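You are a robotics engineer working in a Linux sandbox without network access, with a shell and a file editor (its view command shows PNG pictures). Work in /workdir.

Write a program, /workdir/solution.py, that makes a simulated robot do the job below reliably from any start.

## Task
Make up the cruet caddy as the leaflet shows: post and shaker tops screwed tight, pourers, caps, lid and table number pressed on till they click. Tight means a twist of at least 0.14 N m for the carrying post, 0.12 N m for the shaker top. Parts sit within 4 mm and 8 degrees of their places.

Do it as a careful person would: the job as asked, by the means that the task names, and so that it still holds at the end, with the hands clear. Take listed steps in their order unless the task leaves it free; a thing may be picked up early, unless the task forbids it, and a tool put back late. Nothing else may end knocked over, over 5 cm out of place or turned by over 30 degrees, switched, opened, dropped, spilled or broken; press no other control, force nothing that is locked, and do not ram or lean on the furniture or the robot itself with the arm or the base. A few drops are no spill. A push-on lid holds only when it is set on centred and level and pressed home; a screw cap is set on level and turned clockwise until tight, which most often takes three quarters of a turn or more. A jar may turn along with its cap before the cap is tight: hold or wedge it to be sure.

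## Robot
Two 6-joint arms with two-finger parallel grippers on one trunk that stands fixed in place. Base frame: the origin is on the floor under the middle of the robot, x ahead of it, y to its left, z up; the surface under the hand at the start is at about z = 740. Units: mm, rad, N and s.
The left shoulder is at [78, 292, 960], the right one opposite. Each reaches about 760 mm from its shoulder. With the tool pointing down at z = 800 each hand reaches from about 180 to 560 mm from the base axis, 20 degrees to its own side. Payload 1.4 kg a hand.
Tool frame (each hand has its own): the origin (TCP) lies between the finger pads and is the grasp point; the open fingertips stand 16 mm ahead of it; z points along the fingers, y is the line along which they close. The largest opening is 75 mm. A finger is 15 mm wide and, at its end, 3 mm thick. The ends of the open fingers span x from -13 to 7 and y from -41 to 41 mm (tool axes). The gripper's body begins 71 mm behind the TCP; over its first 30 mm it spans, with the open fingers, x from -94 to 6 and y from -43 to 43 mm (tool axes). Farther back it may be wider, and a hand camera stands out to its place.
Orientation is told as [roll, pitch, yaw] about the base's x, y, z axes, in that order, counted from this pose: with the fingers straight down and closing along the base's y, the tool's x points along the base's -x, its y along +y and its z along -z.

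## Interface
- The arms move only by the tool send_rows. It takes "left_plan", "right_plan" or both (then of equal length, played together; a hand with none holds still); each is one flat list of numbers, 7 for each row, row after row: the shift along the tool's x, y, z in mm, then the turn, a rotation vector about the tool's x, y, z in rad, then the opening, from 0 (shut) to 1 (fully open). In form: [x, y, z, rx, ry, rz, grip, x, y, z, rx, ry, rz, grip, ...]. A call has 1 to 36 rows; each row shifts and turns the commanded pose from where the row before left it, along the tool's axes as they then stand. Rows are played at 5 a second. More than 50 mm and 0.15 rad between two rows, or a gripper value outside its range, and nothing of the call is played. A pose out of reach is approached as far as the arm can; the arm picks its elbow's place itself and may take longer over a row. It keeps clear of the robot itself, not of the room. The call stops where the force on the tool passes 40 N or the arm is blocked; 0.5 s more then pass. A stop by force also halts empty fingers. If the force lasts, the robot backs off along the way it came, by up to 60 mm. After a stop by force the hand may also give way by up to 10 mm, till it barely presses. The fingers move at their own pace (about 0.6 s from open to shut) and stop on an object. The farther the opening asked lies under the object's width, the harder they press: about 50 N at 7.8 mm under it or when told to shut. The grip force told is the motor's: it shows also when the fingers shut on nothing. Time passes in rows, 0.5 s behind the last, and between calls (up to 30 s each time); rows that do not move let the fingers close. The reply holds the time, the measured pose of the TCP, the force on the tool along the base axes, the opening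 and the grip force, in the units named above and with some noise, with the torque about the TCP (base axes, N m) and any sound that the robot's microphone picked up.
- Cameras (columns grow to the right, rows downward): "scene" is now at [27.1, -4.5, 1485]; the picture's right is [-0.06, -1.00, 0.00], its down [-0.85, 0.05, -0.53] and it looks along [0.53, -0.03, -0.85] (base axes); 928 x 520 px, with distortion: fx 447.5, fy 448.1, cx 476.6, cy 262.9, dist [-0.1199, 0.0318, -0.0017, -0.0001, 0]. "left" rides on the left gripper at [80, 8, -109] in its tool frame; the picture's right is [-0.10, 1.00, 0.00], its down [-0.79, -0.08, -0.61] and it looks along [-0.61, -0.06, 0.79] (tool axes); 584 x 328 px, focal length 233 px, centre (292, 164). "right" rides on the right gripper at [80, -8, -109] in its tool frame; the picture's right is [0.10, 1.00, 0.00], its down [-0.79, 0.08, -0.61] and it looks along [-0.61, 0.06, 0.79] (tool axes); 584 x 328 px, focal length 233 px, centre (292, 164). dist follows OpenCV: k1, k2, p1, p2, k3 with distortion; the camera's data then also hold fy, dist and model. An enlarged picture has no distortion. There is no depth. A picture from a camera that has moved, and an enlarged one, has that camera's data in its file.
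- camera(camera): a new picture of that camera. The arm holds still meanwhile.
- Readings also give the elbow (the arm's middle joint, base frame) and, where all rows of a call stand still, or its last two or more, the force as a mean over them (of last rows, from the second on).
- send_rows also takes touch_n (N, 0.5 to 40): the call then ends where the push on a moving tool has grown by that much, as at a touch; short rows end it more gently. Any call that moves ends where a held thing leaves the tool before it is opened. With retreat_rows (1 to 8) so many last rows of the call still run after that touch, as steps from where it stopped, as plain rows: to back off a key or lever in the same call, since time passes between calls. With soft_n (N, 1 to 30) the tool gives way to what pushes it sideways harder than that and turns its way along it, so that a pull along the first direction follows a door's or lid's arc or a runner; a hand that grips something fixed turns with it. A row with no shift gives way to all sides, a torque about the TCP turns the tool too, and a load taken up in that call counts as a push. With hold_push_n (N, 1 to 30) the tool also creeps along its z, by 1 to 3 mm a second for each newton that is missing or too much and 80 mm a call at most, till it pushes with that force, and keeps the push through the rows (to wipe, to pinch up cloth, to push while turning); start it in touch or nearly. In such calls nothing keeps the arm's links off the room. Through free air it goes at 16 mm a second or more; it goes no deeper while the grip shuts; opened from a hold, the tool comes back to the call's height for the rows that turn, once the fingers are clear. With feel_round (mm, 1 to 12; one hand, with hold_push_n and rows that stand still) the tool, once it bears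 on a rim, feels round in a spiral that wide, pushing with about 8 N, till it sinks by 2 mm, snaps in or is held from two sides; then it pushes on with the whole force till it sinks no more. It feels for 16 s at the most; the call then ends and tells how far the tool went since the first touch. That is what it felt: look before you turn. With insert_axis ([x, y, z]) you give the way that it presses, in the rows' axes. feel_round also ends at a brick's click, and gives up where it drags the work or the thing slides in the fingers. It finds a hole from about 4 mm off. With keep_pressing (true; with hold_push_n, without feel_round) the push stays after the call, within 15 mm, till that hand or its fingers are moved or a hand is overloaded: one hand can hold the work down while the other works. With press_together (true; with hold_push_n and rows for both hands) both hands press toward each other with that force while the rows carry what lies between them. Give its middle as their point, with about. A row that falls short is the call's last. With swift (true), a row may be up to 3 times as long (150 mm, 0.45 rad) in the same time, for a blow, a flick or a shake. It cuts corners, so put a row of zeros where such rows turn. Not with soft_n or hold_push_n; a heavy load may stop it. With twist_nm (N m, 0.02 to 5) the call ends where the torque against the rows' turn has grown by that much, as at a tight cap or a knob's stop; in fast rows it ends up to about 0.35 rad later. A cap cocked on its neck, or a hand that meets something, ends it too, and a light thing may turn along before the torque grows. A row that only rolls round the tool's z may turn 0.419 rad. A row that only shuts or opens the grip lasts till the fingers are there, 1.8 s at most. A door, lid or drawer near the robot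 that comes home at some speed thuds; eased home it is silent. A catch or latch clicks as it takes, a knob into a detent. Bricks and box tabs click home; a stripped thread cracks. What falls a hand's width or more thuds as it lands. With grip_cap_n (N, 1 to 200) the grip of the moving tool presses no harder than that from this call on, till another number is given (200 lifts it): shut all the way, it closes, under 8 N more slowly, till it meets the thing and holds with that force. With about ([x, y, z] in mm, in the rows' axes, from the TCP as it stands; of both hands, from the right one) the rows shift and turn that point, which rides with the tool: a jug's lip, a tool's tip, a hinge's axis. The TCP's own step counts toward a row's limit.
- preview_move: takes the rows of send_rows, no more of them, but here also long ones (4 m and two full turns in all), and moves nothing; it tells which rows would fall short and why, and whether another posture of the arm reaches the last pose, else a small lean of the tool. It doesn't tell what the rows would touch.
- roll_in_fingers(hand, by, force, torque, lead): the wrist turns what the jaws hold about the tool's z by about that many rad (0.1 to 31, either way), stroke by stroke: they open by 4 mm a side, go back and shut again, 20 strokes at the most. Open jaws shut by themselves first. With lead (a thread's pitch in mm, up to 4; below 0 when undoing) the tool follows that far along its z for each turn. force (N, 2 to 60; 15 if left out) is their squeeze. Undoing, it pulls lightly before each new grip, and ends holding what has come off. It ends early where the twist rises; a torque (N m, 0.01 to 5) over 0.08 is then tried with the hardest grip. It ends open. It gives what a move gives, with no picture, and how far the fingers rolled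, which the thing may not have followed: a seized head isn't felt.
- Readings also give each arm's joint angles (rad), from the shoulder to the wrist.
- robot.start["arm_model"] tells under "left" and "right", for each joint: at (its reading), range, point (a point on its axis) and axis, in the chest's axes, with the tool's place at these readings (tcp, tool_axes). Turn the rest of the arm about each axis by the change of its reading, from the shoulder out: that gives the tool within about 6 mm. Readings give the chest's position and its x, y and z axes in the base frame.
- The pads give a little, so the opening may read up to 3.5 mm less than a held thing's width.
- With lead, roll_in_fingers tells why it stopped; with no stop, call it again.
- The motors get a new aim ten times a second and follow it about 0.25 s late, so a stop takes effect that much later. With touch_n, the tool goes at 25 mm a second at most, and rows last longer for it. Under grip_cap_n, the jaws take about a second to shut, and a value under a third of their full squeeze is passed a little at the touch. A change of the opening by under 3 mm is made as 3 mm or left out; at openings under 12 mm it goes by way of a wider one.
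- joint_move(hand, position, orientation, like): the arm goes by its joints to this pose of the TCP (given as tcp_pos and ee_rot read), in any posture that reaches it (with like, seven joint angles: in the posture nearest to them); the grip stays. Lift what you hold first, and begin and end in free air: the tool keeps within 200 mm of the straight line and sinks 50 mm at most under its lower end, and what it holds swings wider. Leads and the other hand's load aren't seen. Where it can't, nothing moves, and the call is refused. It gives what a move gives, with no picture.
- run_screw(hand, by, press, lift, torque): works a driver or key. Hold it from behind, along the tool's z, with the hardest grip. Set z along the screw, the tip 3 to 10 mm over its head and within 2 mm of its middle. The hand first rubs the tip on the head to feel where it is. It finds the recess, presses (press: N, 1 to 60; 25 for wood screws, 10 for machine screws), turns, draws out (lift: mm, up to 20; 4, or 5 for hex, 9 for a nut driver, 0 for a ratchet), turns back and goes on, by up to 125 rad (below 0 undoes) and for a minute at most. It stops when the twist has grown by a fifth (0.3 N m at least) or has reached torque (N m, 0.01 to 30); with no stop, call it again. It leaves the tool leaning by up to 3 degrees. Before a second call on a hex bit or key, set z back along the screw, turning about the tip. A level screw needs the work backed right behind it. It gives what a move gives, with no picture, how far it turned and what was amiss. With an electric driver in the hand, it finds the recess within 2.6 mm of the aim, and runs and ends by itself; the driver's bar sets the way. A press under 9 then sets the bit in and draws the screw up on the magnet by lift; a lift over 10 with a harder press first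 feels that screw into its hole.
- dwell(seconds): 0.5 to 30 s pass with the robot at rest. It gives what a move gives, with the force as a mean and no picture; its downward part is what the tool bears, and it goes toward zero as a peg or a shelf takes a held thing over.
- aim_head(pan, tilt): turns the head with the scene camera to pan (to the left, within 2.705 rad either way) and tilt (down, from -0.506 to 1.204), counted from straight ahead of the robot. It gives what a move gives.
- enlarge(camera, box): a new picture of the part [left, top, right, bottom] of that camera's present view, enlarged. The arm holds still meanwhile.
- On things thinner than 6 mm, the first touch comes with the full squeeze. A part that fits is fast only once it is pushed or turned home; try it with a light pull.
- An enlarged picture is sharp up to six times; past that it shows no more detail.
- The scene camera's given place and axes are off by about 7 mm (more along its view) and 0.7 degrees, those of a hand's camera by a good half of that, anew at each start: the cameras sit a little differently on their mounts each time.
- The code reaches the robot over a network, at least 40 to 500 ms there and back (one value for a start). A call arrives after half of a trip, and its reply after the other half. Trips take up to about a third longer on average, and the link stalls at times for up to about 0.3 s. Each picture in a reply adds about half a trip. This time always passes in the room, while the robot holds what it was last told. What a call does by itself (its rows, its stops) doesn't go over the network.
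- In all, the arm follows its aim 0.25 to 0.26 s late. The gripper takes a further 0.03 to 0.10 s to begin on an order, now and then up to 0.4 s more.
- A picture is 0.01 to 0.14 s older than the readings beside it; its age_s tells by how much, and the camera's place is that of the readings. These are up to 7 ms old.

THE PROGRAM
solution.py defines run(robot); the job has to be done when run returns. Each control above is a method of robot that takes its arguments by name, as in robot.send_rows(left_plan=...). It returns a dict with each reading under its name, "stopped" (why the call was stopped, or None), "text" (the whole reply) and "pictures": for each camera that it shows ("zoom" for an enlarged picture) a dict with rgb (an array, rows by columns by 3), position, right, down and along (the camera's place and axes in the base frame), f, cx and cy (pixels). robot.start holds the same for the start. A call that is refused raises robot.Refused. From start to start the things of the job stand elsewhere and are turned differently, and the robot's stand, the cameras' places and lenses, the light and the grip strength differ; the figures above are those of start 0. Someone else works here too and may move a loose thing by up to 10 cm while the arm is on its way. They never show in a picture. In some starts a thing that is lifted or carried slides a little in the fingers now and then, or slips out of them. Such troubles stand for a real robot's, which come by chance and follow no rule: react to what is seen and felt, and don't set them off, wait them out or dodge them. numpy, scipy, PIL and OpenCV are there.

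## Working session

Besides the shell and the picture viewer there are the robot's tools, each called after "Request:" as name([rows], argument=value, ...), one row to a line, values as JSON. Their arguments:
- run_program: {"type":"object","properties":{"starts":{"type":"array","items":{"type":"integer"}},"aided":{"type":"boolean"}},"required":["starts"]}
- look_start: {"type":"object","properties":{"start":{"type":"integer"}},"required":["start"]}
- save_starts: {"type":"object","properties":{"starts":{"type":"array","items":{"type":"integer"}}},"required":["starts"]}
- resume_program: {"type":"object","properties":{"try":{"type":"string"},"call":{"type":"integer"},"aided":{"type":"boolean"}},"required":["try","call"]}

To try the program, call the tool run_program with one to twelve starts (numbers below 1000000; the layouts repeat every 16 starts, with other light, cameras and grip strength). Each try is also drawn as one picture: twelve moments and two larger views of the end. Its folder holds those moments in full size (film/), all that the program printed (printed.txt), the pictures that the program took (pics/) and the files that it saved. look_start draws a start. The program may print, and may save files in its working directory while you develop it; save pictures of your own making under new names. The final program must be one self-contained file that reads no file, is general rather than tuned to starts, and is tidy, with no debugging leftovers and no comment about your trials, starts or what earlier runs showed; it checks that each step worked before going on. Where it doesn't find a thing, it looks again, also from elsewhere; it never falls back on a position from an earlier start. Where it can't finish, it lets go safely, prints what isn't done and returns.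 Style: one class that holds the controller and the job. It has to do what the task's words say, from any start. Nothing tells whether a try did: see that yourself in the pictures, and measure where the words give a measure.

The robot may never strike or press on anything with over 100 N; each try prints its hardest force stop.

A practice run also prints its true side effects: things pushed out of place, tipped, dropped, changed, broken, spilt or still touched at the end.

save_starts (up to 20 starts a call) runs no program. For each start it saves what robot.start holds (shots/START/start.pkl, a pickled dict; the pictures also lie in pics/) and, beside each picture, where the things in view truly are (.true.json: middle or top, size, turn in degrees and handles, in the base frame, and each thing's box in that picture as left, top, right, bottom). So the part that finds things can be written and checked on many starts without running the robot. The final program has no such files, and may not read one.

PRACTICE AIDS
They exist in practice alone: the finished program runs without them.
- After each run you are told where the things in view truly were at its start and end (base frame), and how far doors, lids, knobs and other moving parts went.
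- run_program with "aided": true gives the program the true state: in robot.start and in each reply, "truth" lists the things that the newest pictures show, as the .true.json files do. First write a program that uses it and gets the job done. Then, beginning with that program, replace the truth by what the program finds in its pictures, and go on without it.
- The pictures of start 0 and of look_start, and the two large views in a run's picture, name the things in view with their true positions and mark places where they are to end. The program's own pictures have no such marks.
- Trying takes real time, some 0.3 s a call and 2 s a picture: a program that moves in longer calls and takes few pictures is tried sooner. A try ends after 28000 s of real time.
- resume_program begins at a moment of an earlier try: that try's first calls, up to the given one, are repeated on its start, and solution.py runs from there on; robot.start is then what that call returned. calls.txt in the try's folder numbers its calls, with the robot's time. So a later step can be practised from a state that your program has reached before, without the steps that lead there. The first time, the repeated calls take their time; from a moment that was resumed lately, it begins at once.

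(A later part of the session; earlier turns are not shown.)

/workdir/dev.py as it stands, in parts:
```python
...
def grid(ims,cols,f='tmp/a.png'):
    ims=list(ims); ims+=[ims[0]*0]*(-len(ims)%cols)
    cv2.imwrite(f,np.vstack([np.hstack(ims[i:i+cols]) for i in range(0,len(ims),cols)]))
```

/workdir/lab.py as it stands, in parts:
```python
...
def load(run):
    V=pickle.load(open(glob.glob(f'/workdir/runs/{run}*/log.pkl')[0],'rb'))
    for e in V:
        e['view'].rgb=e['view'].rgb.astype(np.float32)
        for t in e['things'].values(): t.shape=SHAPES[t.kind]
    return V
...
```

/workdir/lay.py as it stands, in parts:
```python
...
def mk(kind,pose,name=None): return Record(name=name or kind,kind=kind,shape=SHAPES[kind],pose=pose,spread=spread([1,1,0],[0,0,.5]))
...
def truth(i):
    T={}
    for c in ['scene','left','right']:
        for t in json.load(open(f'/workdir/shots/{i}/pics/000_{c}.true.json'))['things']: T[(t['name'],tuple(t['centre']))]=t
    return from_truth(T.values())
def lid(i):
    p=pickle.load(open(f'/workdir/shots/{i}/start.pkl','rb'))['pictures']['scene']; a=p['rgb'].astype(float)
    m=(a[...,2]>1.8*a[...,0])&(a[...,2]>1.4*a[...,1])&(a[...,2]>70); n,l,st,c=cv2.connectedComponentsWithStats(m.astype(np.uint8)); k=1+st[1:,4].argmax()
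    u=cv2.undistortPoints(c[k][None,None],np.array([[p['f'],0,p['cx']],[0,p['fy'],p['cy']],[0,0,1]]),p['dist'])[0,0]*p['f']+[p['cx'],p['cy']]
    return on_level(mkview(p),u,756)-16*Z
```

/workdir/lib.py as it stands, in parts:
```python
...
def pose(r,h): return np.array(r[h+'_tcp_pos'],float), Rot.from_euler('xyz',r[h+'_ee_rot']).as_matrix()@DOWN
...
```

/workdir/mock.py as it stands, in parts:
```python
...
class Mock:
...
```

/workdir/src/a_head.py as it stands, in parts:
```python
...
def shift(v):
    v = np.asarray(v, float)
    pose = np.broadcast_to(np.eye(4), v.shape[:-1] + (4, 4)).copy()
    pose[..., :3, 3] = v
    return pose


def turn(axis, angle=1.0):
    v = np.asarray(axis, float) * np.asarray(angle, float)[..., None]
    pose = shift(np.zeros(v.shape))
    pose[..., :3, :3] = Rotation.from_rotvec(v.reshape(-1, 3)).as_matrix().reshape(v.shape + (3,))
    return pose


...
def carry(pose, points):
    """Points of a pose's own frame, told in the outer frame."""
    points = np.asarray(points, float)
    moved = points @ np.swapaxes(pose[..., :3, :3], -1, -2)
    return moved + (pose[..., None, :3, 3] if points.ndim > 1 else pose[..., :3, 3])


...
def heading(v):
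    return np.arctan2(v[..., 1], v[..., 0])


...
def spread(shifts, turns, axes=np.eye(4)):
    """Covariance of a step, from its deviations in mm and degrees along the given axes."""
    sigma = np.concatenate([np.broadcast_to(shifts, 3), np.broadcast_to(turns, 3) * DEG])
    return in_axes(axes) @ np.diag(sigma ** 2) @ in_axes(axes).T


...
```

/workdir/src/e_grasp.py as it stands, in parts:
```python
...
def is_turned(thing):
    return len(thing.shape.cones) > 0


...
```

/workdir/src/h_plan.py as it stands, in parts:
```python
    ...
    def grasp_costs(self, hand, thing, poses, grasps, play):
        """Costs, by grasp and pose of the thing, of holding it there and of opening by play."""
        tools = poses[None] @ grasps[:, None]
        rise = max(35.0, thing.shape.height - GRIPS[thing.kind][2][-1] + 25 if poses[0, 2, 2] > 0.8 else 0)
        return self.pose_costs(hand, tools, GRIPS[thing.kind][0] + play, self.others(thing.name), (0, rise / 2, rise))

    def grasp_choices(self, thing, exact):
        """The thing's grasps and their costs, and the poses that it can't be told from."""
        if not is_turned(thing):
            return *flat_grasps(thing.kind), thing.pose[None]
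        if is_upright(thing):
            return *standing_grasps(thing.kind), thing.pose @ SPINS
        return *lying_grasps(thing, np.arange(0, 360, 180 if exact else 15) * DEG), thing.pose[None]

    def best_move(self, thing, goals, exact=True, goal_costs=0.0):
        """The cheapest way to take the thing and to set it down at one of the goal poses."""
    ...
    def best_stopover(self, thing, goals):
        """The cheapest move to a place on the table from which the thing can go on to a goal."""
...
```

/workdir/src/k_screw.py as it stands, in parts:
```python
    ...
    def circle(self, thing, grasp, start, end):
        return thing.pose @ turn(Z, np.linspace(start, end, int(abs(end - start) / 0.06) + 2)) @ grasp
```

```bash
cd /workdir && cat src/h_plan.py src/i_look.py src/j_skills.py src/k_screw.py
```

```text
    # ---- Planning ---------------------------------------------------------------------------

    def others(self, *names):
        return [thing for thing in self.things.values() if thing.name not in names]

    def pose_costs(self, hand, tools, opening, obstacles, lifts):
        """How awkward each tool pose is, with the way straight up from it; infinite if it can't be had."""
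        flat = tools.reshape(-1, 4, 4)
        costs = np.zeros(len(flat))
        for lift in lifts:
            live = np.flatnonzero(costs < np.inf)
            readings = self.reading_for(hand, shift(lift * Z) @ flat[live], 1)
            margin, sway = leeway(SIDES[hand], readings), posture(SIDES[hand], readings).angles[:, 4] - np.pi / 2
            cramped = 5 * np.maximum(1 - margin / 0.35, 0) ** 2 + 0.5 * sway ** 2
            costs[live] = np.where(margin < 0.02, np.inf, np.maximum(costs[live], cramped))
        gaps = np.full(len(flat), np.inf)
        for lift in lifts:
            live = np.flatnonzero((costs < np.inf) & (gaps > 1.5))
            if len(live):
                gap = clearance(SIDES[hand], shift(lift * Z) @ flat[live], opening, obstacles)
                gaps[live] = np.minimum(gaps[live], gap)
        costs += np.where(gaps < 1.5, np.inf, 10 * np.maximum(1 - gaps / 14, 0) ** 2)
        return costs.reshape(tools.shape[:-2])

    def grasp_costs(self, hand, thing, poses, grasps, play):
        """Costs, by grasp and pose of the thing, of holding it there and of opening by play."""
        tools = poses[None] @ grasps[:, None]
        rise = max(35.0, thing.shape.height - GRIPS[thing.kind][2][-1] + 25 if poses[0, 2, 2] > 0.8 else 0)
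        return self.pose_costs(hand, tools, GRIPS[thing.kind][0] + play, self.others(thing.name), (0, rise / 2, rise))

    def grasp_choices(self, thing, exact):
        """The thing's grasps and their costs, and the poses that it can't be told from."""
        if not is_turned(thing):
            return *flat_grasps(thing.kind), thing.pose[None]
        if is_upright(thing):
            return *standing_grasps(thing.kind), thing.pose @ SPINS
        return *lying_grasps(thing, np.arange(0, 360, 180 if exact else 15) * DEG), thing.pose[None]

    def best_move(self, thing, goals, exact=True, goal_costs=0.0):
        """The cheapest way to take the thing and to set it down at one of the goal poses."""
        grasps, own_costs, poses = self.grasp_choices(thing, exact)
        best = Record(cost=np.inf)
        for hand in SIDES:
            picks = self.grasp_costs(hand, thing, poses, grasps, 20)
            costs = own_costs + picks.min(1)
            usable = [i for i in np.argsort(costs)[:40 if exact else 6] if costs[i] < best.cost]
            if usable:
                totals = self.grasp_costs(hand, thing, goals, grasps[usable], 10) + costs[usable, None] + goal_costs
                row, goal = np.unravel_index(totals.argmin(), totals.shape)
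                if totals[row, goal] < best.cost:
                    i = usable[row]
                    spin = inverse(thing.pose) @ poses[picks[i].argmin()]
                    best = Record(cost=totals[row, goal], hand=hand, grasp=spin @ grasps[i],
                                  goal=goals[goal] @ inverse(spin), parts=(own_costs[i], picks[i].min()))
        return best

    def free_spots(self, thing):
        """Roomy places on the table that both arms can reach, the roomiest first."""
        spots = np.array([(x, y, TABLE + 10) for x in range(260, 521, 20) for y in range(-440, 441, 20)], float)
        room = gap_to(self.others(thing.name), spots[:, None], 0.0, 130.0)
        chosen = []
        for i in np.argsort(-room + 0.15 * np.abs(spots[:, 1]) + 0.1 * np.abs(spots[:, 0] - 340)):
            if room[i] > np.ptp(thing.shape.rim[:, 0]) / 2 + 35 and all(
                    np.linalg.norm(spots[i] - other) > 65 for other in chosen):
                chosen.append(spots[i])
        return chosen[:10]

    def best_stopover(self, thing, goals):
        """The cheapest move to a place on the table from which the thing can go on to a goal."""
        best = Record(cost=np.inf)
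        middle = carry(thing.pose, thing.shape.middle)
        spins = SPINS if is_turned(thing) and is_upright(thing) else SPINS[::3]
        onward = {}
        for spot in self.free_spots(thing):
            stops = shift([*spot[:2], 0]) @ spins @ shift([*-middle[:2], 0]) @ thing.pose
            grasps, own_costs, poses = self.grasp_choices(changed(thing, pose=stops[0]), True)
            costs = np.full(len(stops), np.inf)
            for hand in SIDES:
                if hand not in onward:
                    onward[hand] = own_costs + self.grasp_costs(hand, thing, goals, grasps, 10).min(1)
                usable = np.argsort(onward[hand])[:6]
                totals = self.grasp_costs(hand, thing, stops, grasps[usable], 20) + onward[hand][usable, None]
                costs = np.minimum(costs, totals.min(0) if len(poses) == 1 else totals.min())
            if costs.min() < best.cost:
                move = self.best_move(thing, stops, False, costs)
                best = move if move.cost < best.cost else best
        return best

    # ---- Keeping track ------------------------------------------------------------------------

    def viewpoints(self, hand, point, distances, margin):
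        """Free tool poses that point at a place from these distances, in many attitudes."""
        count, side = 400, SIDES[hand]
        facing = heading(point - arm_base(side)) + self.random.uniform(-0.7, 0.7, count)
        tools = (shift(point) @ turn(Z, facing) @ leaning_tool(self.random.uniform(-0.3, 1.0, count))
                 @ turn(Z, self.random.normal(0, 0.6, count)) @ shift(np.outer(self.random.uniform(*distances, count), -Z)))
        tools = tools[leeway(side, tools) > 0.2]
        return tools[self.room(hand, tools) > margin] if len(tools) else tools

    def see_landmarks(self, view, names):
        """Corrects the filter by those of the named things that show well, the largest first."""
        lengths = {name: len(contour(view, self.things[name], self.blockers(view))[0])
                   for name in names if name in self.things}
        return [name for name in sorted(lengths, key=lengths.get, reverse=True)[:5]
                if lengths[name] > 30 and self.observe(view, self.things[name])]

    def calibrate(self, hand):
        """Learns where the hand's camera sits, and how the arm strays, from a few looks at the block."""
        arm, middle = self.arms[hand], carry(self.things["block"].pose, BLOCK_TOP * Z)
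        fingers = self.fingers(hand)
        self.observe(self.picture(hand, carry(fingers.pose, box_corners((-25, -55, -25), (10, 55, 25)))), fingers)
        for _ in range(5):
            tools = self.viewpoints(hand, middle, (120, 260), 48)
            slopes, slot = stray_slopes(arm.side, tools), self.slots[hand]
            doubts = slopes @ self.doubt[slot, slot] @ np.swapaxes(slopes, 1, 2)
            gains = np.linalg.slogdet(doubts + LOCAL_STRAY)[1] - way_length(self.tool(hand), tools) / 200
            self.travel(hand, tools[gains.argmax()])
            self.see_landmarks(self.picture(hand), ["block"])

    # ---- Taking and setting down --------------------------------------------------------------

    def close_up(self, camera, things, margin=8.0):
        """An enlarged view of the things, as far as they are in the camera's field."""
        points = np.concatenate([carry(thing.pose, box_corners(thing.shape.rim.min(0) - margin,
                                                               thing.shape.rim.max(0) + margin)) for thing in things])
        return self.picture(camera, points, 6.0 if camera == "scene" else 4.0)

    def hover_near(self, hand, target, points):
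        """A roomy pose with a free straight way to the target, from which the points are seen if possible."""
        ups, backs = np.array(list(product((0, 15, 30, 50, 75, 105, 140, 180), (0, 25, 50, 80)))).T
        hovers = shift(np.outer(ups, Z)) @ target @ shift(np.outer(backs, -Z))
        gaps, need = self.room(hand, hovers), min(self.room(hand, target[None])[0] - 0.5, 5)
        blockers = [thing for thing in self.things.values() if thing.hand is None]
        seen = np.array([in_sight(changed(self.cameras[hand], pose=hover @ self.arms[hand].mount), points,
                                  blockers).mean() for hover in hovers])
        costs = way_length(hovers, target) / 100 - 2 * seen + 4 * np.maximum(1 - gaps / 22, 0)
        for i in np.argsort(costs):
            if gaps[i] > 6 and self.room(hand, straight(hovers[i], target)).min() > need:
                return hovers[i]
        raise Setback(f"no free approach for the {hand} arm")

    def attach(self, hand, thing):
        """Notes that the pads have centred the thing and hold it."""
        tool = self.tool(hand)
        slopes = in_axes(tool).T @ (self.thing_slopes(thing) - lever(tool, thing.pose) @ self.tool_slopes(hand))
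        held = inverse(tool) @ thing.pose
        pinch = shift(held[:3, 3] + held[:3, 2] * np.dot(8 * Z - held[:3, 3], held[:3, 2]))
        across = unit(Y - held[:3, 2] * held[1, 2]) if is_turned(thing) else held[:3, 1] * np.sign(held[1, 1])
        centring = np.r_[-pinch[1, 3] * Y, np.cross(across, Y)]
        thing.hand, thing.in_hand = hand, nudged(pinch, centring) @ inverse(pinch) @ held
        to_origin = lever(pinch, held)
        self.redefine(thing.name, to_origin @ np.diag([1, 0, 1, 0, 1, 0]) @ lever(held, pinch) @ slopes,
                      to_origin @ spread([0.7, 0.3, 0.7], [0.6, 1.2, 0.6]) @ to_origin.T)
        thing.pose, self.arms[hand].held = self.thing_pose(thing), thing

    def take(self, thing, hand, grasp):
        arm, width = self.arms[hand], GRIPS[thing.kind][0]
        self.park(OTHER[hand])
        arm.opening = min(width + 20, FULLY_OPEN)
        marks = carry(thing.pose, thing.shape.rim + unit(thing.shape.rim - thing.shape.middle) * 3)
        self.travel(hand, self.hover_near(hand, thing.pose @ grasp, marks))
        self.see_landmarks(self.picture(hand), ["block", "stand"])
        self.observe(self.close_up(hand, [thing], 14), thing)
        start = self.tool(hand)
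        near = nudged(thing.pose @ grasp, np.r_[unit(start[:3, 3] - (thing.pose @ grasp)[:3, 3]) * 12, 0, 0, 0])
        self.glide(hand, near)
        self.observe(self.close_up(hand, [thing]), thing)
        self.glide(hand, thing.pose @ grasp, 6)
        self.settle(hand, thing.pose @ grasp, within=1.0)
        self.set_opening(hand, 0)
        self.attach(hand, thing)
        self.glide(hand, shift(30 * Z) @ self.tool(hand), 8)

    def tool_for(self, thing, pose):
        """The tool's pose that gives a held thing this pose; a turned part keeps its spin."""
        return pose @ inverse(thing.in_hand)

    def look_at_fit(self, hand, support):
        thing = self.arms[hand].held
        self.see_landmarks(self.picture(hand), ["block"])
        for camera in (hand, "scene"):
            view = self.close_up(camera, [thing] + ([] if support.name == "block" else [support]))
            self.observe(view, support)
            self.observe(view, thing)

    def poise(self, hand, support, seat, entry):
        """Brings the load over its seat on the support, entry above it."""
        thing = self.arms[hand].held
        above = lambda gap: self.tool_for(thing, support.pose @ shift((entry + gap) * Z) @ seat)
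        marks = carry(support.pose @ seat, [(30 * np.cos(a), 30 * np.sin(a), entry + 3) for a in range(6)])
        self.travel(hand, self.hover_near(hand, above(14), marks))
        self.look_at_fit(hand, support)
        self.glide(hand, above(14))
        self.glide(hand, above(5), 6)
        self.settle(hand, above(5), thing.in_hand[:3, 3])
        self.look_at_fit(hand, support)
        self.settle(hand, above(4), thing.in_hand[:3, 3])

    def let_go(self, hand, support, seat, noise):
        arm = self.arms[hand]
        thing, arm.held = arm.held, None
        self.set_opening(hand, GRIPS[thing.kind][0] + 12)
        pose = support.pose @ seat
        self.put(thing.name, pose, noise, lever(support.pose, pose) @ self.thing_slopes(support))
        self.things[thing.name].support = support.name
        self.jostle(self.things["block"], spread([1.5, 1.5, 0], [0, 0, 0.6]))
        self.glide(hand, self.hover_near(hand, self.tool(hand), pose[None, :3, 3]))

    # ---- Screwing -----------------------------------------------------------------------------

    def best_arc(self, thing, hands):
        """The hand and grasp that can turn a standing part farthest in one stroke, and the stroke's ends."""
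        angles = np.arange(72) * 5 * DEG
        best = Record(worth=0.0)
        for hand in hands:
            grasps, own_costs = standing_grasps(thing.kind)
            tools = (thing.pose @ turn(Z, angles))[None] @ grasps[:, None]
            costs = self.pose_costs(hand, tools, GRIPS[thing.kind][0] + 10, self.others(thing.name), (0,))
            for grasp, own_cost, row in zip(grasps, own_costs, np.tile(costs, 2)):
                for limit in (3.0, 6.0, 9.0):
                    ends = np.flatnonzero(np.diff(np.r_[0, row < limit, 0])).reshape(-1, 2)
                    for first, after in ends:
                        worth = min(after - first - 1, 40) / (4 + limit + own_cost)
                        if worth > best.worth:
                            best = Record(worth=worth, hand=hand, grasp=grasp, start=(after - 1) * 5 * DEG,
                                          end=max(first, after - 41) * 5 * DEG)
        return best

    def circle(self, thing, grasp, start, end):
        return thing.pose @ turn(Z, np.linspace(start, end, int(abs(end - start) / 0.06) + 2)) @ grasp
```

```bash
cd /workdir && cat lab.py lay.py dev.py mock.py show.py feas.py solution.py ed.py py; nproc; free -g
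```

```text
from lay import *
import os
def quiet(x): return np.array2string(np.asarray(x,float),precision=1,suppress_small=True,separator=' ',max_line_width=200)
class Lab(CruetCaddy):
    verbose=True
    def __init__(s,robot):
        super().__init__(robot); s.views=[]; s.truth={}; s.last=robot.start; s.ncall=0; s.tag=''
    def call(s,control,**k):
        r=super().call(control,**k); s.last={**s.last,**r}; s.ncall+=1
        pass
        if r.get('stopped') and not any(x in r['stopped'] for x in('as much as was asked','it sank and','amount asked')): print(f'   #{s.ncall} STOP',control,r['stopped'][:150])
        return r
    def picture(s,camera,points=None,most=6.0):
        v=super().picture(camera,points,most)
        s.views.append(dict(view=changed(v,rgb=v.rgb.astype(np.uint8),levels={}),n=s.ncall,tag=s.tag,truth=s.last.get('truth'),
            things={n:changed(t,shape=None) for n,t in s.things.items()},arms={h:changed(a,held=None,stray=a.stray.copy(),local=a.local.copy()) for h,a in s.arms.items()},doubt=s.doubt.astype(np.float32),scene_error=s.scene_error.copy()))
        return v
    def sight(s,view,thing,noise=0.0):
        if os.environ.get('MOCK'): return None
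        f=super().sight(view,thing,noise)
        if f and s.verbose and f.seen>=8:
            d=step_between(s.thing_pose(thing),f.pose); print(f'   #{s.ncall} {view.camera[0]} {thing.name}: n{f.seen} sup {f.support:.2f} sur {f.surprise:.1f} d{quiet(d*[1,1,1,57,57,57])}')
        return f
    def checkpoint(s,name):
        s.call('dwell',seconds=.5)
        pickle.dump({k:v for k,v in s.__dict__.items() if k not in('robot','views','last')},open(f'/workdir/tmp/ck_{name}.pkl','wb')); print('CHECKPOINT',name,s.ncall)
    @staticmethod
    def resume(robot,name,cls=None):
        s=object.__new__(cls or Lab); s.__dict__.update(pickle.load(open(f'/workdir/tmp/ck_{name}.pkl','rb'))); s.robot=robot; s.views=[]; s.last=robot.start; return s
    def tru(s,name,cam=None):
        "true pose (rounded) of a thing minus the estimate"
        if cam: s.picture(cam)
        t=s.things[name]; m=carry(t.pose,t.shape.height/2*Z)
        C=[x for x in s.last.get('truth') or [] if KIND.get(x['name'])==t.kind]
        if not C: return f'{name}: no truth'
        x=min(C,key=lambda x:np.linalg.norm(m-x['centre'])); return f"{name}: true-est{quiet(x['centre']-m)} tilt {x['tilt']} yaw {x['yaw']} z{x['foot_top_z']}"
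    def st(s,h,tag=''):
        r=s.last; t=s.arms[h].held; extra=[l for l in r['text'].split('\n') if not l.startswith(('left','right','chest','head','clock'))]
        p=carry(inverse(s.things['block'].pose),t.pose[:3,3] if t else s.tool(h)[:3,3])
        print(f'  #{s.ncall} {tag} at{quiet(p)} F{r[h+"_force"]} M{r[h+"_torque"]} w{r[h+"_width"]} g{r[h+"_grip_force"]}',' | '.join(extra).split('; the comm')[0][:200])
    def save(s): pickle.dump(s.views,open('log.pkl','wb'))
    def truth_survey(s,start=None):
        for h in SIDES:
            s.follow(h,swing(SIDES[h],s.tool(h),shift([200,520*SIDES[h],980])@DOWN),40)
        s.call('aim_head',pan=0.0,tilt=1.0); s.cameras['scene']=s.picture('scene')
        start=int(os.getcwd().split('start')[-1]) if start is None else start
        T=truth(start%16); T.update({n:t for n,t in from_truth(s.last.get('truth') or []).items() if ' ' not in n})
        if 'lid' not in T: T['lid']=mk('lid',shift(lid(start%16)))
        for n,t in T.items(): s.put(n,t.pose,spread([.4,.4,.05],[.02,.02,.4]) if n not in('lid','stand','holder') and t.pose[2,2]>.5 else spread([5,5,.3],[.1,.1,2]))
        s.put('leaflet',shift([760,0,740])@turn(Z,np.pi/2),spread(1,1))
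def load(run):
    V=pickle.load(open(glob.glob(f'/workdir/runs/{run}*/log.pkl')[0],'rb'))
    for e in V:
        e['view'].rgb=e['view'].rgb.astype(np.float32)
        for t in e['things'].values(): t.shape=SHAPES[t.kind]
    return V
def fetch(s,name,on,xyz,entry):
    t=s.things[name]; S=s.things[on]; g=S.pose@shift(xyz); G=g@(SPINS if is_turned(t) else SPINS[::18])
    m=s.best_move(t,G); print(name,'cost',round(m.cost,1),m.cost<np.inf and (m.hand,round(np.degrees(np.arccos(-(m.goal@m.grasp)[2,2]))),quiet(m.grasp[:3,3])))
    s.take(t,m.hand,m.grasp); s.st(m.hand,'taken'); seat=inverse(S.pose)@m.goal
    s.poise(m.hand,S,seat,entry); s.st(m.hand,'poised'); print(s.tru(name,'scene'),'|',s.tru(on)); return m.hand,S,seat
def feel(s,h,name,push,wide=4):
    a=s.arms[h]; r=s.play(h,[a.aim]*2,hold_push_n=push,feel_round=wide,insert_axis=(-s.tool(h)[2,:3]).tolist()); s.st(h,'felt'); print('    ',r[h+'_mean force'],s.tru(name,'scene'),'|',s.tru('block')[:40]); return r
def stop_over(s,name,on,xyz,limit=6):
    t=s.things[name]; g=s.things[on].pose@shift(xyz); G=g@(SPINS if is_turned(t) else SPINS[::18]); m=s.best_move(t,G)
    if m.cost<limit: return
    m2=s.best_stopover(t,G); print(name,'stopover',m.cost,m2.cost)
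    if m2.cost>m.cost: return
    h=m2.hand; s.take(t,h,m2.grasp); s.st(h,'taken'); T=s.tool_for(t,m2.goal); s.travel(h,shift(30*Z)@T); s.glide(h,shift(5*Z)@T); s.glide(h,shift(-8*Z)@T,4,touch_n=8); s.st(h,'down')
    P=t.pose.copy(); s.arms[h].held=None; s.set_opening(h,GRIPS[t.kind][0]+14); m2.goal[:2,3]=P[:2,3]; s.put(name,m2.goal,spread([3,3,.1],[.1,.1,4])); s.glide(h,s.hover_near(h,s.tool(h),P[None,:3,3])); print(s.tru(name,'scene'))
def resync(s,h,T=None):
    a=s.arms[h]; T=a.reading if T is None else T
    r=s.call('joint_move',hand=h,position=T[:3,3].tolist(),orientation=Rotation.from_matrix((T@DOWN)[:3,:3]).as_euler('xyz').tolist()); a.aim=T; return r
def peck(s,h,S,seat,entry,offs):
    t=s.arms[h].held; p=t.in_hand[:3,3]
    for o in offs:
        G=lambda g:shift([*o,g])@s.tool_for(t,S.pose@seat)
        s.settle(h,G(entry+3),p); left=s.lower(h,G(entry-6),p,5); d=carry(inverse(S.pose@seat),t.pose[:3,3]); print('  peck',o,'in' if left<2.5 else 'RIM',quiet(d),s.last[h+'_force'])
        s.glide(h,shift((entry+5-d[2])*Z)@s.tool(h),4); s.look_at_fit(h,S)
def regrip(s,name):
    t=s.things[name]; grasps,own,poses=s.grasp_choices(t,True); best=(np.inf,)
    for h in SIDES:
        c=s.grasp_costs(h,t,poses,grasps,12)+3*own[:,None]; i,j=np.unravel_index(c.argmin(),c.shape)
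        if c[i,j]<best[0]: best=(c[i,j],h,inverse(t.pose)@poses[j]@grasps[i])
    c,h,g=best; print('regrip',round(c,1),h,round(np.degrees(np.arccos(-g[2,2])))); a=s.arms[h]; s.park(OTHER[h]); a.opening=GRIPS[t.kind][0]+14
    s.travel(h,s.hover_near(h,t.pose@g,t.pose[None,:3,3])); s.see_landmarks(s.picture(h),['block']); s.observe(s.close_up(h,[t],20),t); s.glide(h,shift(8*Z)@t.pose@g); s.observe(s.close_up(h,[t],20),t); s.glide(h,t.pose@g,6); s.settle(h,t.pose@g); s.set_opening(h,0); s.attach(h,t); return h
from dev import *
import json
KIND={'cruet caddy block':'block','ceramic oil cruet':'oil','ceramic vinegar cruet':'vinegar','salt shaker':'salt','pepper shaker':'pepper','toothpick pot':'pot','napkin pack':'napkins','tapas menu':'menu','carrying post':'post','table number':'number','steel pourer':'pourer','pourer cap':'cap','shaker top':'top','toothpick pot lid':'lid'}
def mk(kind,pose,name=None): return Record(name=name or kind,kind=kind,shape=SHAPES[kind],pose=pose,spread=spread([1,1,0],[0,0,.5]))
def from_truth(TT):
    T={}
    for t in TT:
        if t['name'] not in KIND: continue
        k=KIND[t['name']]; S=SHAPES[k]; c=np.array(t['centre']); R=turn(Z,t['yaw']*DEG)
        if t['tilt']>45: P=shift(c)@R@turn(Y,np.pi/2)@shift(-S.height/2*Z)
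        else: P=shift([*c[:2],t['foot_top_z'][0]])@R
        n=k if k not in('pourer','cap','top') else k+(' 1' if k+' 1' not in T else ' 2')
        T[n]=mk(k,P,n)
    if 'post' in T: T['stand']=mk('stand',T['post'].pose@shift([-55,0,-4]))
    if 'menu' in T: T['holder']=mk('holder',T['menu'].pose@shift([0,0,-4]))
    return T
def truth(i):
    T={}
    for c in ['scene','left','right']:
        for t in json.load(open(f'/workdir/shots/{i}/pics/000_{c}.true.json'))['things']: T[(t['name'],tuple(t['centre']))]=t
    return from_truth(T.values())
def lid(i):
    p=pickle.load(open(f'/workdir/shots/{i}/start.pkl','rb'))['pictures']['scene']; a=p['rgb'].astype(float)
    m=(a[...,2]>1.8*a[...,0])&(a[...,2]>1.4*a[...,1])&(a[...,2]>70); n,l,st,c=cv2.connectedComponentsWithStats(m.astype(np.uint8)); k=1+st[1:,4].argmax()
    u=cv2.undistortPoints(c[k][None,None],np.array([[p['f'],0,p['cx']],[0,p['fy'],p['cy']],[0,0,1]]),p['dist'])[0,0]*p['f']+[p['cx'],p['cy']]
    return on_level(mkview(p),u,756)-16*Z
import pickle,sys,time,glob
src=''.join(open(f).read() for f in sorted(glob.glob('/workdir/src/[a-y]_*.py')))
exec(compile(src,'src','exec'))
np.set_printoptions(precision=2,suppress=True,linewidth=170)
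import lib
def mkview(p):
    T=np.eye(4); T[:3,:3]=Rotation.from_matrix(np.array([p['right'],p['down'],p['along']]).T).as_matrix(); T[:3,3]=p['position']
    return Record(rgb=p['rgb'].astype(np.float32),pose=T,f=p['f'],centre=np.array([p['cx'],p['cy']]),size=np.array(p['rgb'].shape[1::-1]),faint=4.0,levels={})
def tcp(st,h):
    p,R=lib.pose(st,h); T=np.eye(4); T[:3,:3]=R; T[:3,3]=p; return T
def draw(view,things,blockers=(),s=1,crop=None,gamma=1):
    im=cv2.resize((255*(view.rgb/255)**gamma).astype(np.uint8)[...,::-1],None,fx=s,fy=s,interpolation=cv2.INTER_CUBIC).copy(); P=[]
    for t in things:
        _,px,n=contour(view,t,[*things,*blockers],spacing=5); P.append(px)
        for u in px: cv2.circle(im,tuple(int(round(x*16)) for x in u*s-0.5),14,(255,0,255),-1,cv2.LINE_AA,4)
    if crop:
        c=project(view,carry(things[0].pose,things[0].shape.middle))[0]*s
        im=cv2.getRectSubPix(im,crop,(float(c[0]),float(c[1])))
    return im
def grid(ims,cols,f='tmp/a.png'):
    ims=list(ims); ims+=[ims[0]*0]*(-len(ims)%cols)
    cv2.imwrite(f,np.vstack([np.hstack(ims[i:i+cols]) for i in range(0,len(ims),cols)]))
"""kinematic stand-in for the robot: blank pictures, checks row limits. python3 mock.py START runs solution.py"""
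from dev import *
import os,runpy
class Mock:
    class Refused(Exception): pass
    def __init__(s,i):
        s.start=pickle.load(open(f'/workdir/shots/{i}/start.pkl','rb')); s.T={h:read_tool(s.start,h) for h in SIDES}; s.w={h:75. for h in SIDES}; s.t=0; s.n=0
        s.M={h:inverse(s.T[h])@camera_pose(s.start['pictures'][h]) for h in SIDES}; s.scene=camera_pose(s.start['pictures']['scene'])
    def reply(s):
        r=dict(stopped=None,text='',clock=s.t); s.n+=1
        for h in SIDES:
            r.update({h+'_tcp_pos':s.T[h][:3,3].tolist(),h+'_ee_rot':Rotation.from_matrix((s.T[h]@DOWN)[:3,:3]).as_euler('xyz').tolist(),h+'_width':s.w[h],h+'_force':[0,0,0],h+'_mean force':[0,0,0],h+'_torque':[0,0,0],h+'_grip_force':0})
        return r
    def send_rows(s,left_plan=None,right_plan=None,**k):
        for h,p in(('left',left_plan),('right',right_plan)):
            if p is None: continue
            assert all(type(x) is float for x in p); p=np.reshape(p,(-1,7)); assert 1<=len(p)<=36; s.t+=.2*len(p)+.5
            for r in p:
                assert np.linalg.norm(r[:3])<=50 and np.linalg.norm(r[3:6])<=.15 and 0<=r[6]<=1,r
                s.T[h]=s.T[h]@nudged(np.eye(4),r[:6]); s.w[h]=75*r[6]
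                if leeway(SIDES[h],s.T[h])<-.03: print('MOCK: out of range',posture(SIDES[h],s.T[h]).angles)
        return s.reply()
    def dwell(s,seconds): return s.reply()
    def aim_head(s,pan,tilt): return s.reply()
    def pic(s,c,box=None):
        p=dict(s.start['pictures'][c]); P=s.scene if c=='scene' else s.T[c]@s.M[c]; H,W=p['rgb'].shape[:2]
        p.update(position=P[:3,3],right=P[:3,0],down=P[:3,1],along=P[:3,2],rgb=p['rgb']*0+128)
        if box:
            assert 0<=box[0]<box[2]<=W and 0<=box[1]<box[3]<=H,box
            z=W/(box[2]-box[0]); p.update(f=p['f']*z,cx=(p['cx']-box[0])*z,cy=(p['cy']-box[1])*z); p.pop('dist',0)
        return p
    def camera(s,camera): return dict(pictures={camera:s.pic(camera)},text='')
    def enlarge(s,camera,box): return dict(pictures={'zoom':s.pic(camera,box)},text='')
if __name__=='__main__':
    i=int(sys.argv[1]); d=f'/workdir/tmp/mock_start{i}'; os.makedirs(d,exist_ok=True); os.chdir(d); os.environ['MOCK']='1'
    m=Mock(i); t=time.time(); runpy.run_path('/workdir/solution.py')['run'](m); print('mock ok',m.n,m.t,time.time()-t)
"""show.py RUN n:thing,thing ... overlays the state after that picture's fits (taken from the next picture if the arm stood still)"""
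from lab import *
def state(e):
    s=object.__new__(CruetCaddy); s.things=e['things']; s.arms=e['arms']; s.doubt=e['doubt'].astype(float); s.scene_error=e['scene_error']
    sizes={"scene":6,**dict.fromkeys(KINDS,6)}
    for hand in SIDES: sizes.update({hand:len(STRAY_SIZES),hand+" local":6,hand+" mount":6})
    ends=np.cumsum(list(sizes.values())); s.slots={n:slice(x-k,x) for (n,k),x in zip(sizes.items(),ends)}
    for t in s.things.values():
        if t.hand: s.arms[t.hand].held=t
    return s
if __name__=='__main__':
    V={e['n']:e for e in load(sys.argv[1])}; ims=[]
    for a in sys.argv[2:]:
        n,*names=a.split(':'); e=V[int(n)]; s=state(e); v=e['view']; names=[x.replace('_',' ') for x in names[0].split(',')] if names and names[0] else []; F=[]
        for nm in names:
            f=s.sight(v,s.things[nm])
            if f: F.append(f); print(n,nm,f.seen,round(f.support,2),round(f.surprise,1),quiet(step_between(s.things[nm].pose,f.pose)*[1,1,1,57,57,57]))
        k=float(os.environ.get('K',1.4)); im=draw(v,F,s.blockers(v),s=k*584/v.size[0],gamma=.75)
        ims.append(cv2.resize(im if v.camera=='scene' else im[::-1,::-1],(int(584*k),int(328*k))))
    grid(ims,int(os.environ.get('C',2)))
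from lay import *
GO=dict(post=('block',0,8,30),number=('post',0,0,138),menu=('block',57.6,61,8),napkins=('block',-58.4,61,6),oil=('block',-75,8,10),vinegar=('block',75,8,10))
GO.update({'pourer 1':('oil',0,0,101),'pourer 2':('vinegar',0,0,101),'cap 1':('pourer 1',0,0,37),'cap 2':('pourer 2',0,0,37),'salt':('block',-75,-54,10),'pepper':('block',75,-54,10),'pot':('block',0,-54,10),'lid':('pot',0,0,45),'top 1':('salt',0,0,50),'top 2':('pepper',0,0,50)})
for i in map(int,sys.argv[1:]):
    c=CruetCaddy(); c.things=truth(i); c.reading_for=lambda h,t:t
    if 'lid' not in c.things: c.things['lid']=mk('lid',shift(lid(i)))
    o=[]; t0=time.time()
    for n,(on,*xyz) in GO.items():
        if n not in c.things: continue
        t=c.things[n]; g=c.things[on].pose@shift(xyz); G=g@(SPINS if is_turned(t) else SPINS[::18])
        m=c.best_move(t,G); s=f'{n}:{m.cost:.1f}'
        tl=lambda m:f"{m.hand[0]}{np.degrees(np.arccos(-(m.goal@m.grasp)[2,2])):.0f}"
        if m.cost<np.inf: s+=tl(m)
        if m.cost>5 and n not in('menu','post'):
            m=c.best_stopover(t,G); s+=f'/{m.cost:.1f}'+(tl(m) if m.cost<np.inf else '')
        o.append(s); t.pose=g
    print(i,f'{time.time()-t0:.0f}s',' '.join(o),flush=True)
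import sys; sys.path.insert(0,'/workdir')
from lab import *
def leads(side,tools,point,force,moment):
    arm=posture(side,tools); return COMPLIANCE*(np.cross(arm.axes,carry(tools,point)[...,None,:]-arm.pivots)@force+arm.axes@moment)
def run(robot):
    s=Lab.resume(robot,'top set'); s.verbose=False; t=s.things['top 1']; t.pose=shift(-1*Z)@t.pose; h='left'; a=s.arms[h]
    m=s.best_arc(t,[h]); s.call('dwell',seconds=.5); resync(s,h); a.opening=47; mid=(m.start+m.end)/2
    def yaws():
        s.picture('scene'); T=s.last['truth']; g=lambda n:min([x for x in T if x['name']==n],key=lambda x:np.linalg.norm(x['centre']-t.pose[:3,3])); u,v=g('shaker top'),g('salt shaker')
        return f"rel{wrapped(u['yaw']-v['yaw'],360):.0f} salt{v['yaw']:.0f} tilt{v['tilt']}"
    try:
        for P,F,M in [(10,0,0),(20,0,0),(10,5,0),(10,0,450),(15,5,400),(15,0,800)]:
            s.jostle(s.things['salt'],spread([1,1,0],0)); s.see_landmarks(s.picture(h),['block','salt']); T=s.circle(t,m.grasp,mid+.4,mid)[0]; s.glide(h,T); s.settle(h,T,within=1); s.set_opening(h,0)
            d=unit((s.things['block'].pose[:3,3]-t.pose[:3,3])*[1,1,0]); d=unit(T[:3,1]*np.sign(T[:3,1]@d)); f=-P*Z+F*d; mo=M*np.cross(Z,d); A=[]; o=[]
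            for k in range(3): s.play(h,straight(a.aim,bent(1,a.reading,leads(1,a.reading,8*Z,f,mo)*(k+2)/4))[1:])
            print((P,F,M),s.last[h+'_torque'],yaws()); c=carry(a.reading,8*Z); R=a.reading
            for k in range(1,7):
                Rk=shift(c)@turn(R[:3,2],.12*k)@shift(-c)@R; s.play(h,[bent(1,Rk,leads(1,Rk,8*Z,f,mo))]); o.append(round(-np.dot(s.last[h+'_torque'],R[:3,2]),2))
            print('    ',o,s.last[h+'_force'],yaws(),s.last.get('heard',''),s.tru('block')[:30])
            s.play(h,straight(a.aim,a.reading)[1:]); s.set_opening(h,50)
    finally: s.save(); print(s.ncall,s.last['clock'])
def sub(f,a,b,n=1):
    f='/workdir/'+f; s=open(f).read(); assert a in s,(f,a); open(f,'w').write(s.replace(a,b) if n==0 else s.replace(a,b,n))
#!/bin/bash
cd /workdir; rm -f tmp/a.png; PYTHONPATH=/workdir:$PYTHONPATH exec python3 "$@"
2
               total        used        free      shared  buff/cache   available
Mem:               3           0           3           0           0           3
Swap:              0           0           0
```

View /workdir/start0/pics/000_scene.png

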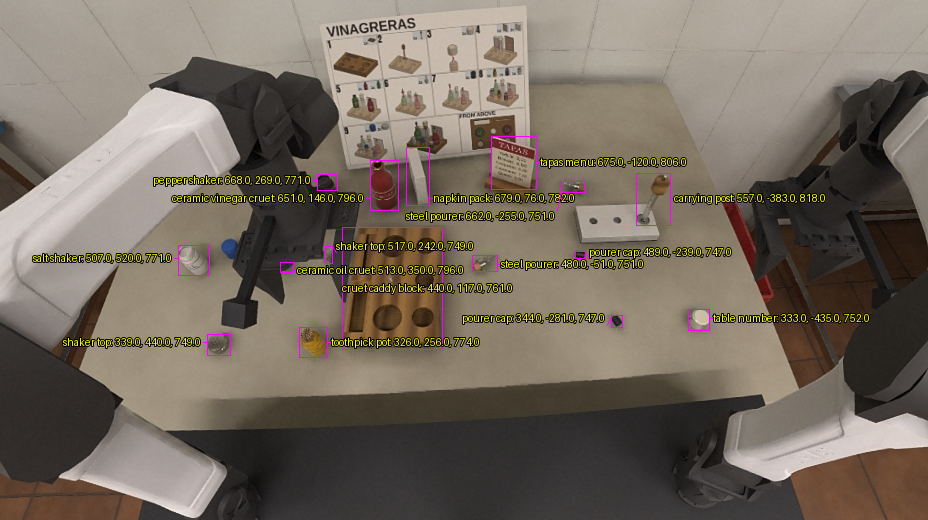

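```bash
cd /workdir && cat > tmp/top.py <<'E'
from lay import *
ims=[]
for i in range(16):
    T=truth(i)
    if 'lid' not in T: T['lid']=mk('lid',shift(lid(i)))
    im=np.full((230,490,3),255,np.uint8); f=lambda p:(245-np.asarray(p)[...,1]/3,(800-np.asarray(p)[...,0])/3+5)
    for sd in(1,-1): cv2.circle(im,tuple(int(v) for v in f([60,300*sd])),int(560/3),(225,225,225),1)
    for n,t in T.items():
        p=carry(t.pose,t.shape.rim); q=cv2.convexHull(np.stack(f(p),1).astype(np.int32)); cv2.polylines(im,[q],True,(0,0,200) if t.kind in('cap','pourer') else (0,0,0))
        if n=='block': cv2.line(im,tuple(int(v) for v in f(carry(t.pose,[-100,61,0]))),tuple(int(v) for v in f(carry(t.pose,[100,61,0]))),(255,0,0),2)
        elif n not in('holder','post'): cv2.putText(im,n[:3],tuple(int(v)+3 for v in f(t.pose[:3,3])),0,.3,(0,110,0))
    cv2.putText(im,str(i),(3,14),0,.5,(0,0,0)); cv2.rectangle(im,(0,0),(489,229),(150,150,150)); ims.append(im)
grid(ims,3,'tmp/a.png')
E
./py tmp/top.py && echo ok
```

```text
ok
```

View /workdir/tmp/a.png

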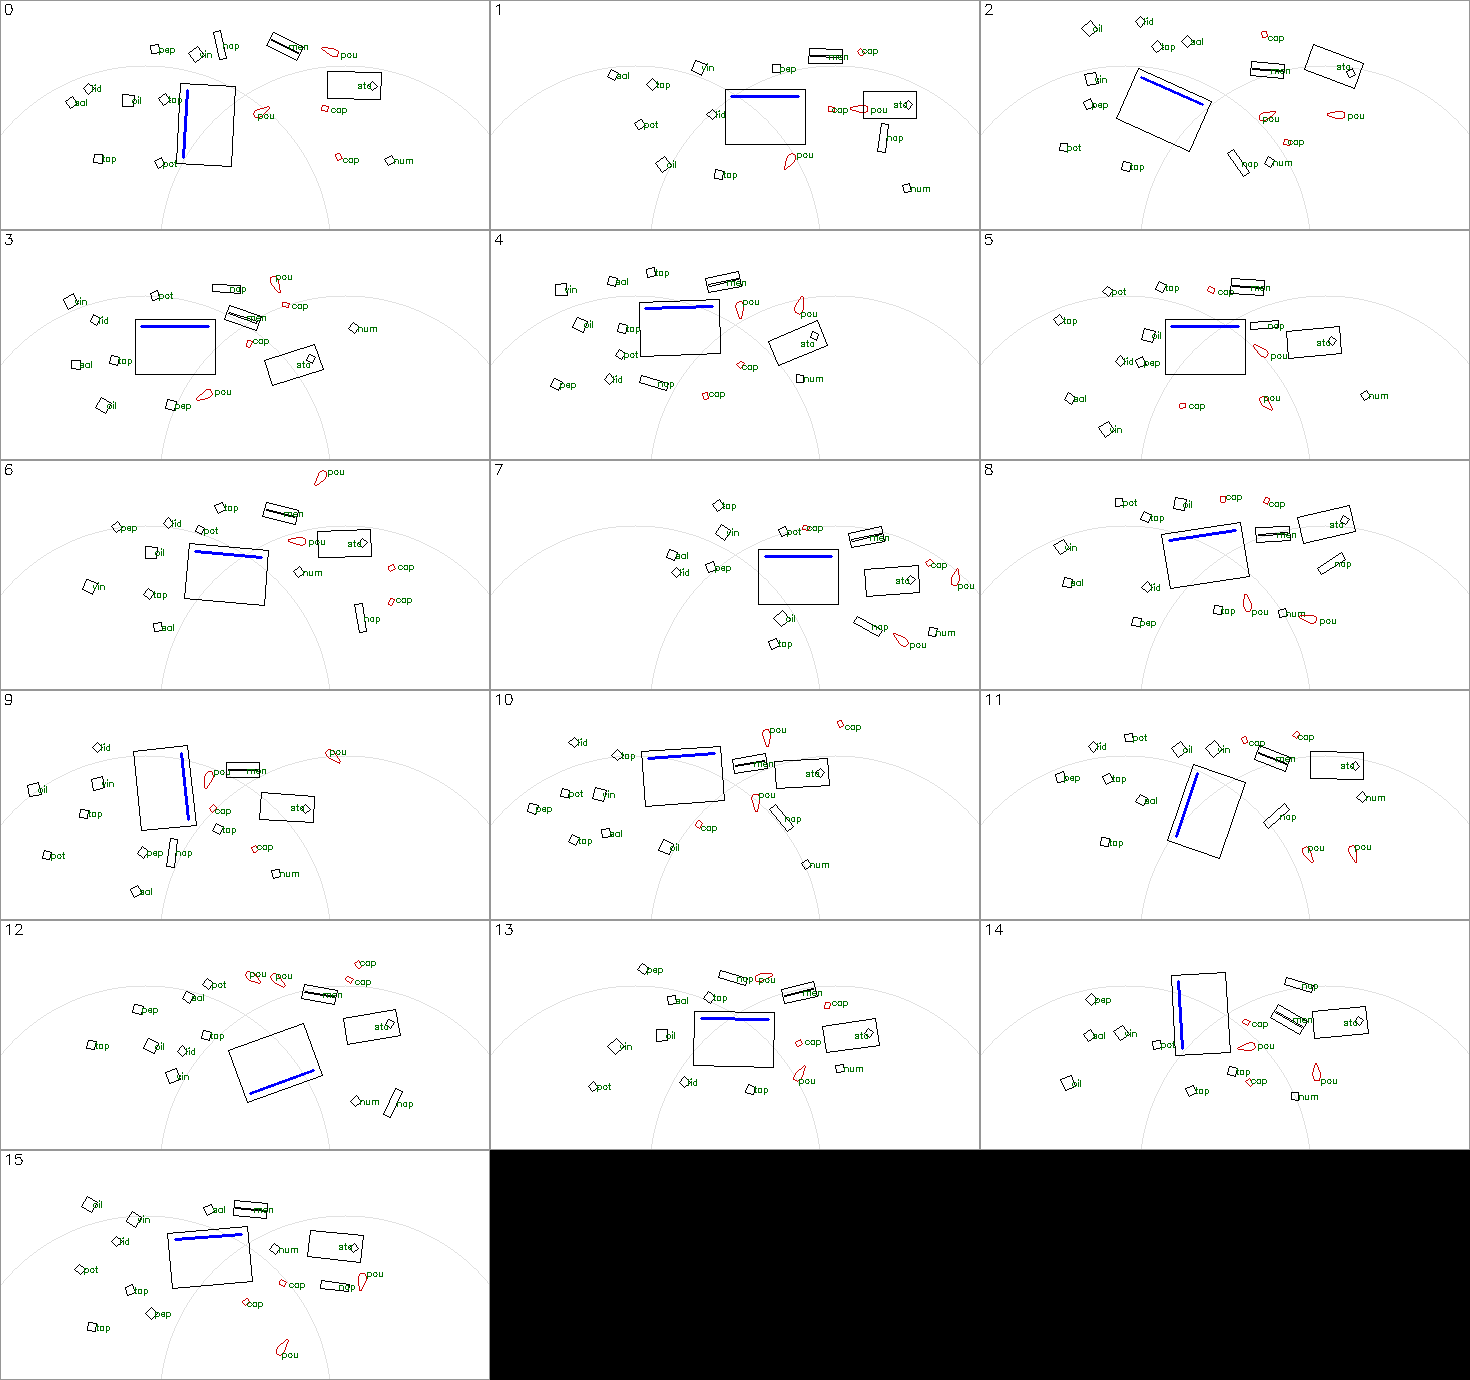

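```bash
cd /workdir && cat > feas.py <<'E'
from lay import *
from mock import Mock
GO=dict(post=('block',0,8,34),number=('post',0,0,136.6),menu=('block',57.6,61,12),napkins=('block',-58.4,61,12),oil=('block',-75,8,12),vinegar=('block',75,8,12))
GO.update({'pourer 1':('oil',0,0,100.5),'pourer 2':('vinegar',0,0,100.5),'cap 1':('pourer 1',0,0,40),'cap 2':('pourer 2',0,0,40),'salt':('block',-75,-54,12),'pepper':('block',75,-54,12),'pot':('block',0,-54,12),'lid':('pot',0,0,45),'top 1':('salt',0,0,56),'top 2':('pepper',0,0,56)})
def world(i,cls=CruetCaddy):
    c=cls(Mock(i)); T=truth(i)
    if 'lid' not in T: T['lid']=mk('lid',shift(lid(i)))
    for n,t in T.items(): c.put(n,t.pose,spread(.1,.1))
    c.put('leaflet',shift([790,0,740])@turn(Z,np.pi/2),spread(1,1)); c.reading_for=lambda h,t,r=1:t
    return c
if __name__=='__main__':
  for i in map(int,sys.argv[1:]):
    c=world(i); o=[]; t0=time.time()
    for n,(on,*xyz) in GO.items():
        if n not in c.things: continue
        t=c.things[n]; g=c.things[on].pose@shift(xyz); G=g@(SPINS if is_turned(t) else SPINS[::18])
        m=c.best_move(t,G)
        if m.cost>9:
            gr,own,poses=c.grasp_choices(t,False); pk={h:(c.grasp_costs(h,t,poses,gr,20).min(1)+own).min() for h in SIDES}
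            gr,own,poses=c.grasp_choices(t,True); pl={h:(c.grasp_costs(h,t,G,gr,10).min(1)).min() for h in SIDES}
            m2=c.best_stopover(t,G) if n not in('menu','post') else m
            if m2.cost>12: o.append(f"{n}:{m.cost:.0f}/{m2.cost:.0f}(pick {pk['left']:.0f} {pk['right']:.0f} place {pl['left']:.0f} {pl['right']:.0f})".replace('inf','-'))
        t.pose=g
    print(i,f'{time.time()-t0:.0f}s',' '.join(o),flush=True)
E
(./py feas.py 0 1 2 3 4 5 6 7 > tmp/f1.txt &  ./py feas.py 8 9 10 11 12 13 14 15 > tmp/f2.txt; wait); cat tmp/f1.txt tmp/f2.txt; ls runs/024_start0 runs/024_start0/film; cat start0/pics/000_scene.true.json 2>/dev/null | head -c 600
```

```text
0 2s 
1 2s menu:-/-(pick - - place 3 0) pourer 1:-/-(pick - - place 5 5)
2 3s lid:-/-(pick - - place 1 1)
3 3s napkins:-/-(pick - - place 0 -)
4 2s 
5 3s menu:-/-(pick - 7 place 4 0) cap 1:-/-(pick - - place 1 1)
6 4s pourer 1:-/-(pick - - place 5 5)
7 2s 
8 3s menu:-/-(pick - - place 3 -) cap 1:-/-(pick - - place 1 1)
9 4s 
10 2s menu:-/-(pick 3 - place 11 -) napkins:-/-(pick - 0 place - -)
11 3s 
12 3s 
13 4s menu:-/-(pick - - place 3 0)
14 3s vinegar:-/-(pick 0 - place - 7) lid:-/-(pick - - place 1 1)
15 1s 
runs/024_start0:
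calls.txt
film
film.png
log.pkl
pics
printed.txt
solution.py

runs/024_start0/film:
00_295s.png
01_332s.png
02_341s.png
03_361s.png
04_383s.png
05_423s.png
06_427s.png
07_457s.png
08_481s.png
09_531s.png
10_551s.png
11_556s.png
```

```bash
cd /workdir && cat > tmp/t.py <<'E'
from feas import *
for i,ns in {1:['menu','pourer 1'],2:['lid'],3:['napkins'],5:['menu','cap 1'],6:['pourer 1'],8:['menu','cap 1'],10:['menu','napkins'],13:['menu'],14:['vinegar','lid']}.items():
    c=world(i)
    for n in ns:
        t=c.things[n]; g=c.things['block'].pose@shift(GO[n][1:]); print(i,n,t.pose[:2,3].round(),'yaw',round(heading(t.pose[:3,0 if t.pose[2,2]>.5 else 2])/DEG),'goal',g[:2,3].round(),round(heading(g[:3,0])/DEG))
ims=[]
for i,(u,v) in {1:(560,215),14:(300,210),2:(330,170),6:(540,160)}.items():
    a=cv2.imread(f'shots/{i}/pics/000_scene.png'); ims.append(cv2.resize(a[v-75:v+75,u-130:u+130],None,fx=2.4,fy=2.4,interpolation=cv2.INTER_CUBIC))
for k in('07_457s','11_556s'): ims.append(cv2.resize(cv2.imread(f'runs/024_start0/film/{k}.png'),(624,360)))
grid(ims,2)
E
./py tmp/t.py; python3 -c "
import json;print(json.dumps(json.load(open('/workdir/shots/1/pics/000_scene.true.json')))[:700])"
```

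```text
1 menu [ 646. -272.] yaw -91 goal [ 526. -148.] -90
1 pourer 1 [ 488. -397.] yaw 89 goal [465. -90.] -90
2 lid [749. 254.] yaw 0 goal [485. 183.] -114
3 napkins [639.  55.] yaw -94 goal [526. 268.] -90
5 menu [644. -68.] yaw -93 goal [526.   2.] -90
5 cap 1 [632.  33.] yaw 70 goal [465.  60.] -90
6 pourer 1 [ 781. -240.] yaw 147 goal [471.  55.] -95
8 menu [ 592. -144.] yaw -87 goal [597.  12.] -81
8 cap 1 [706.   7.] yaw -180 goal [528.  59.] -81
10 menu [594. -45.] yaw -81 goal [621. 103.] -86
10 napkins [ 431. -140.] yaw 40 goal [613. 219.] -86
13 menu [ 597. -193.] yaw -77 goal [517. -57.] -91
14 vinegar [476. 310.] yaw 171 goal [607.  85.] 3
14 lid [838. 169.] yaw 0 goal [533.  73.] 3
{"time_s": 0.0, "things": [{"name": "cruet caddy block", "centre": [465.0, -90.0, 761.0], "size": [240.0, 164.0, 42.0], "yaw": -90.0, "tilt": 0, "foot_top_z": [740.0, 782.0], "box": [402, 205, 548, 311]}, {"name": "ceramic oil cruet", "centre": [321.0, 214.0, 796.0], "size": [49.0, 49.0, 112.0], "yaw": 82.0, "tilt": 0, "foot_top_z": [740.0, 852.0], "box": [283, 333, 330, 379]}, {"name": "ceramic vinegar cruet", "centre": [612.0, 109.0, 796.0], "size": [49.0, 49.0, 112.0], "yaw": 114.0, "tilt": 0, "foot_top_z": [740.0, 852.0], "box": [340, 176, 373, 228]}, {"name": "salt shaker", "centre": [590.0, 366.0, 771.0], "size": [36.0, 36.0, 62.0], "yaw": -164.0, "tilt": 0, "foot_top_z": [740.0, 802.0
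```

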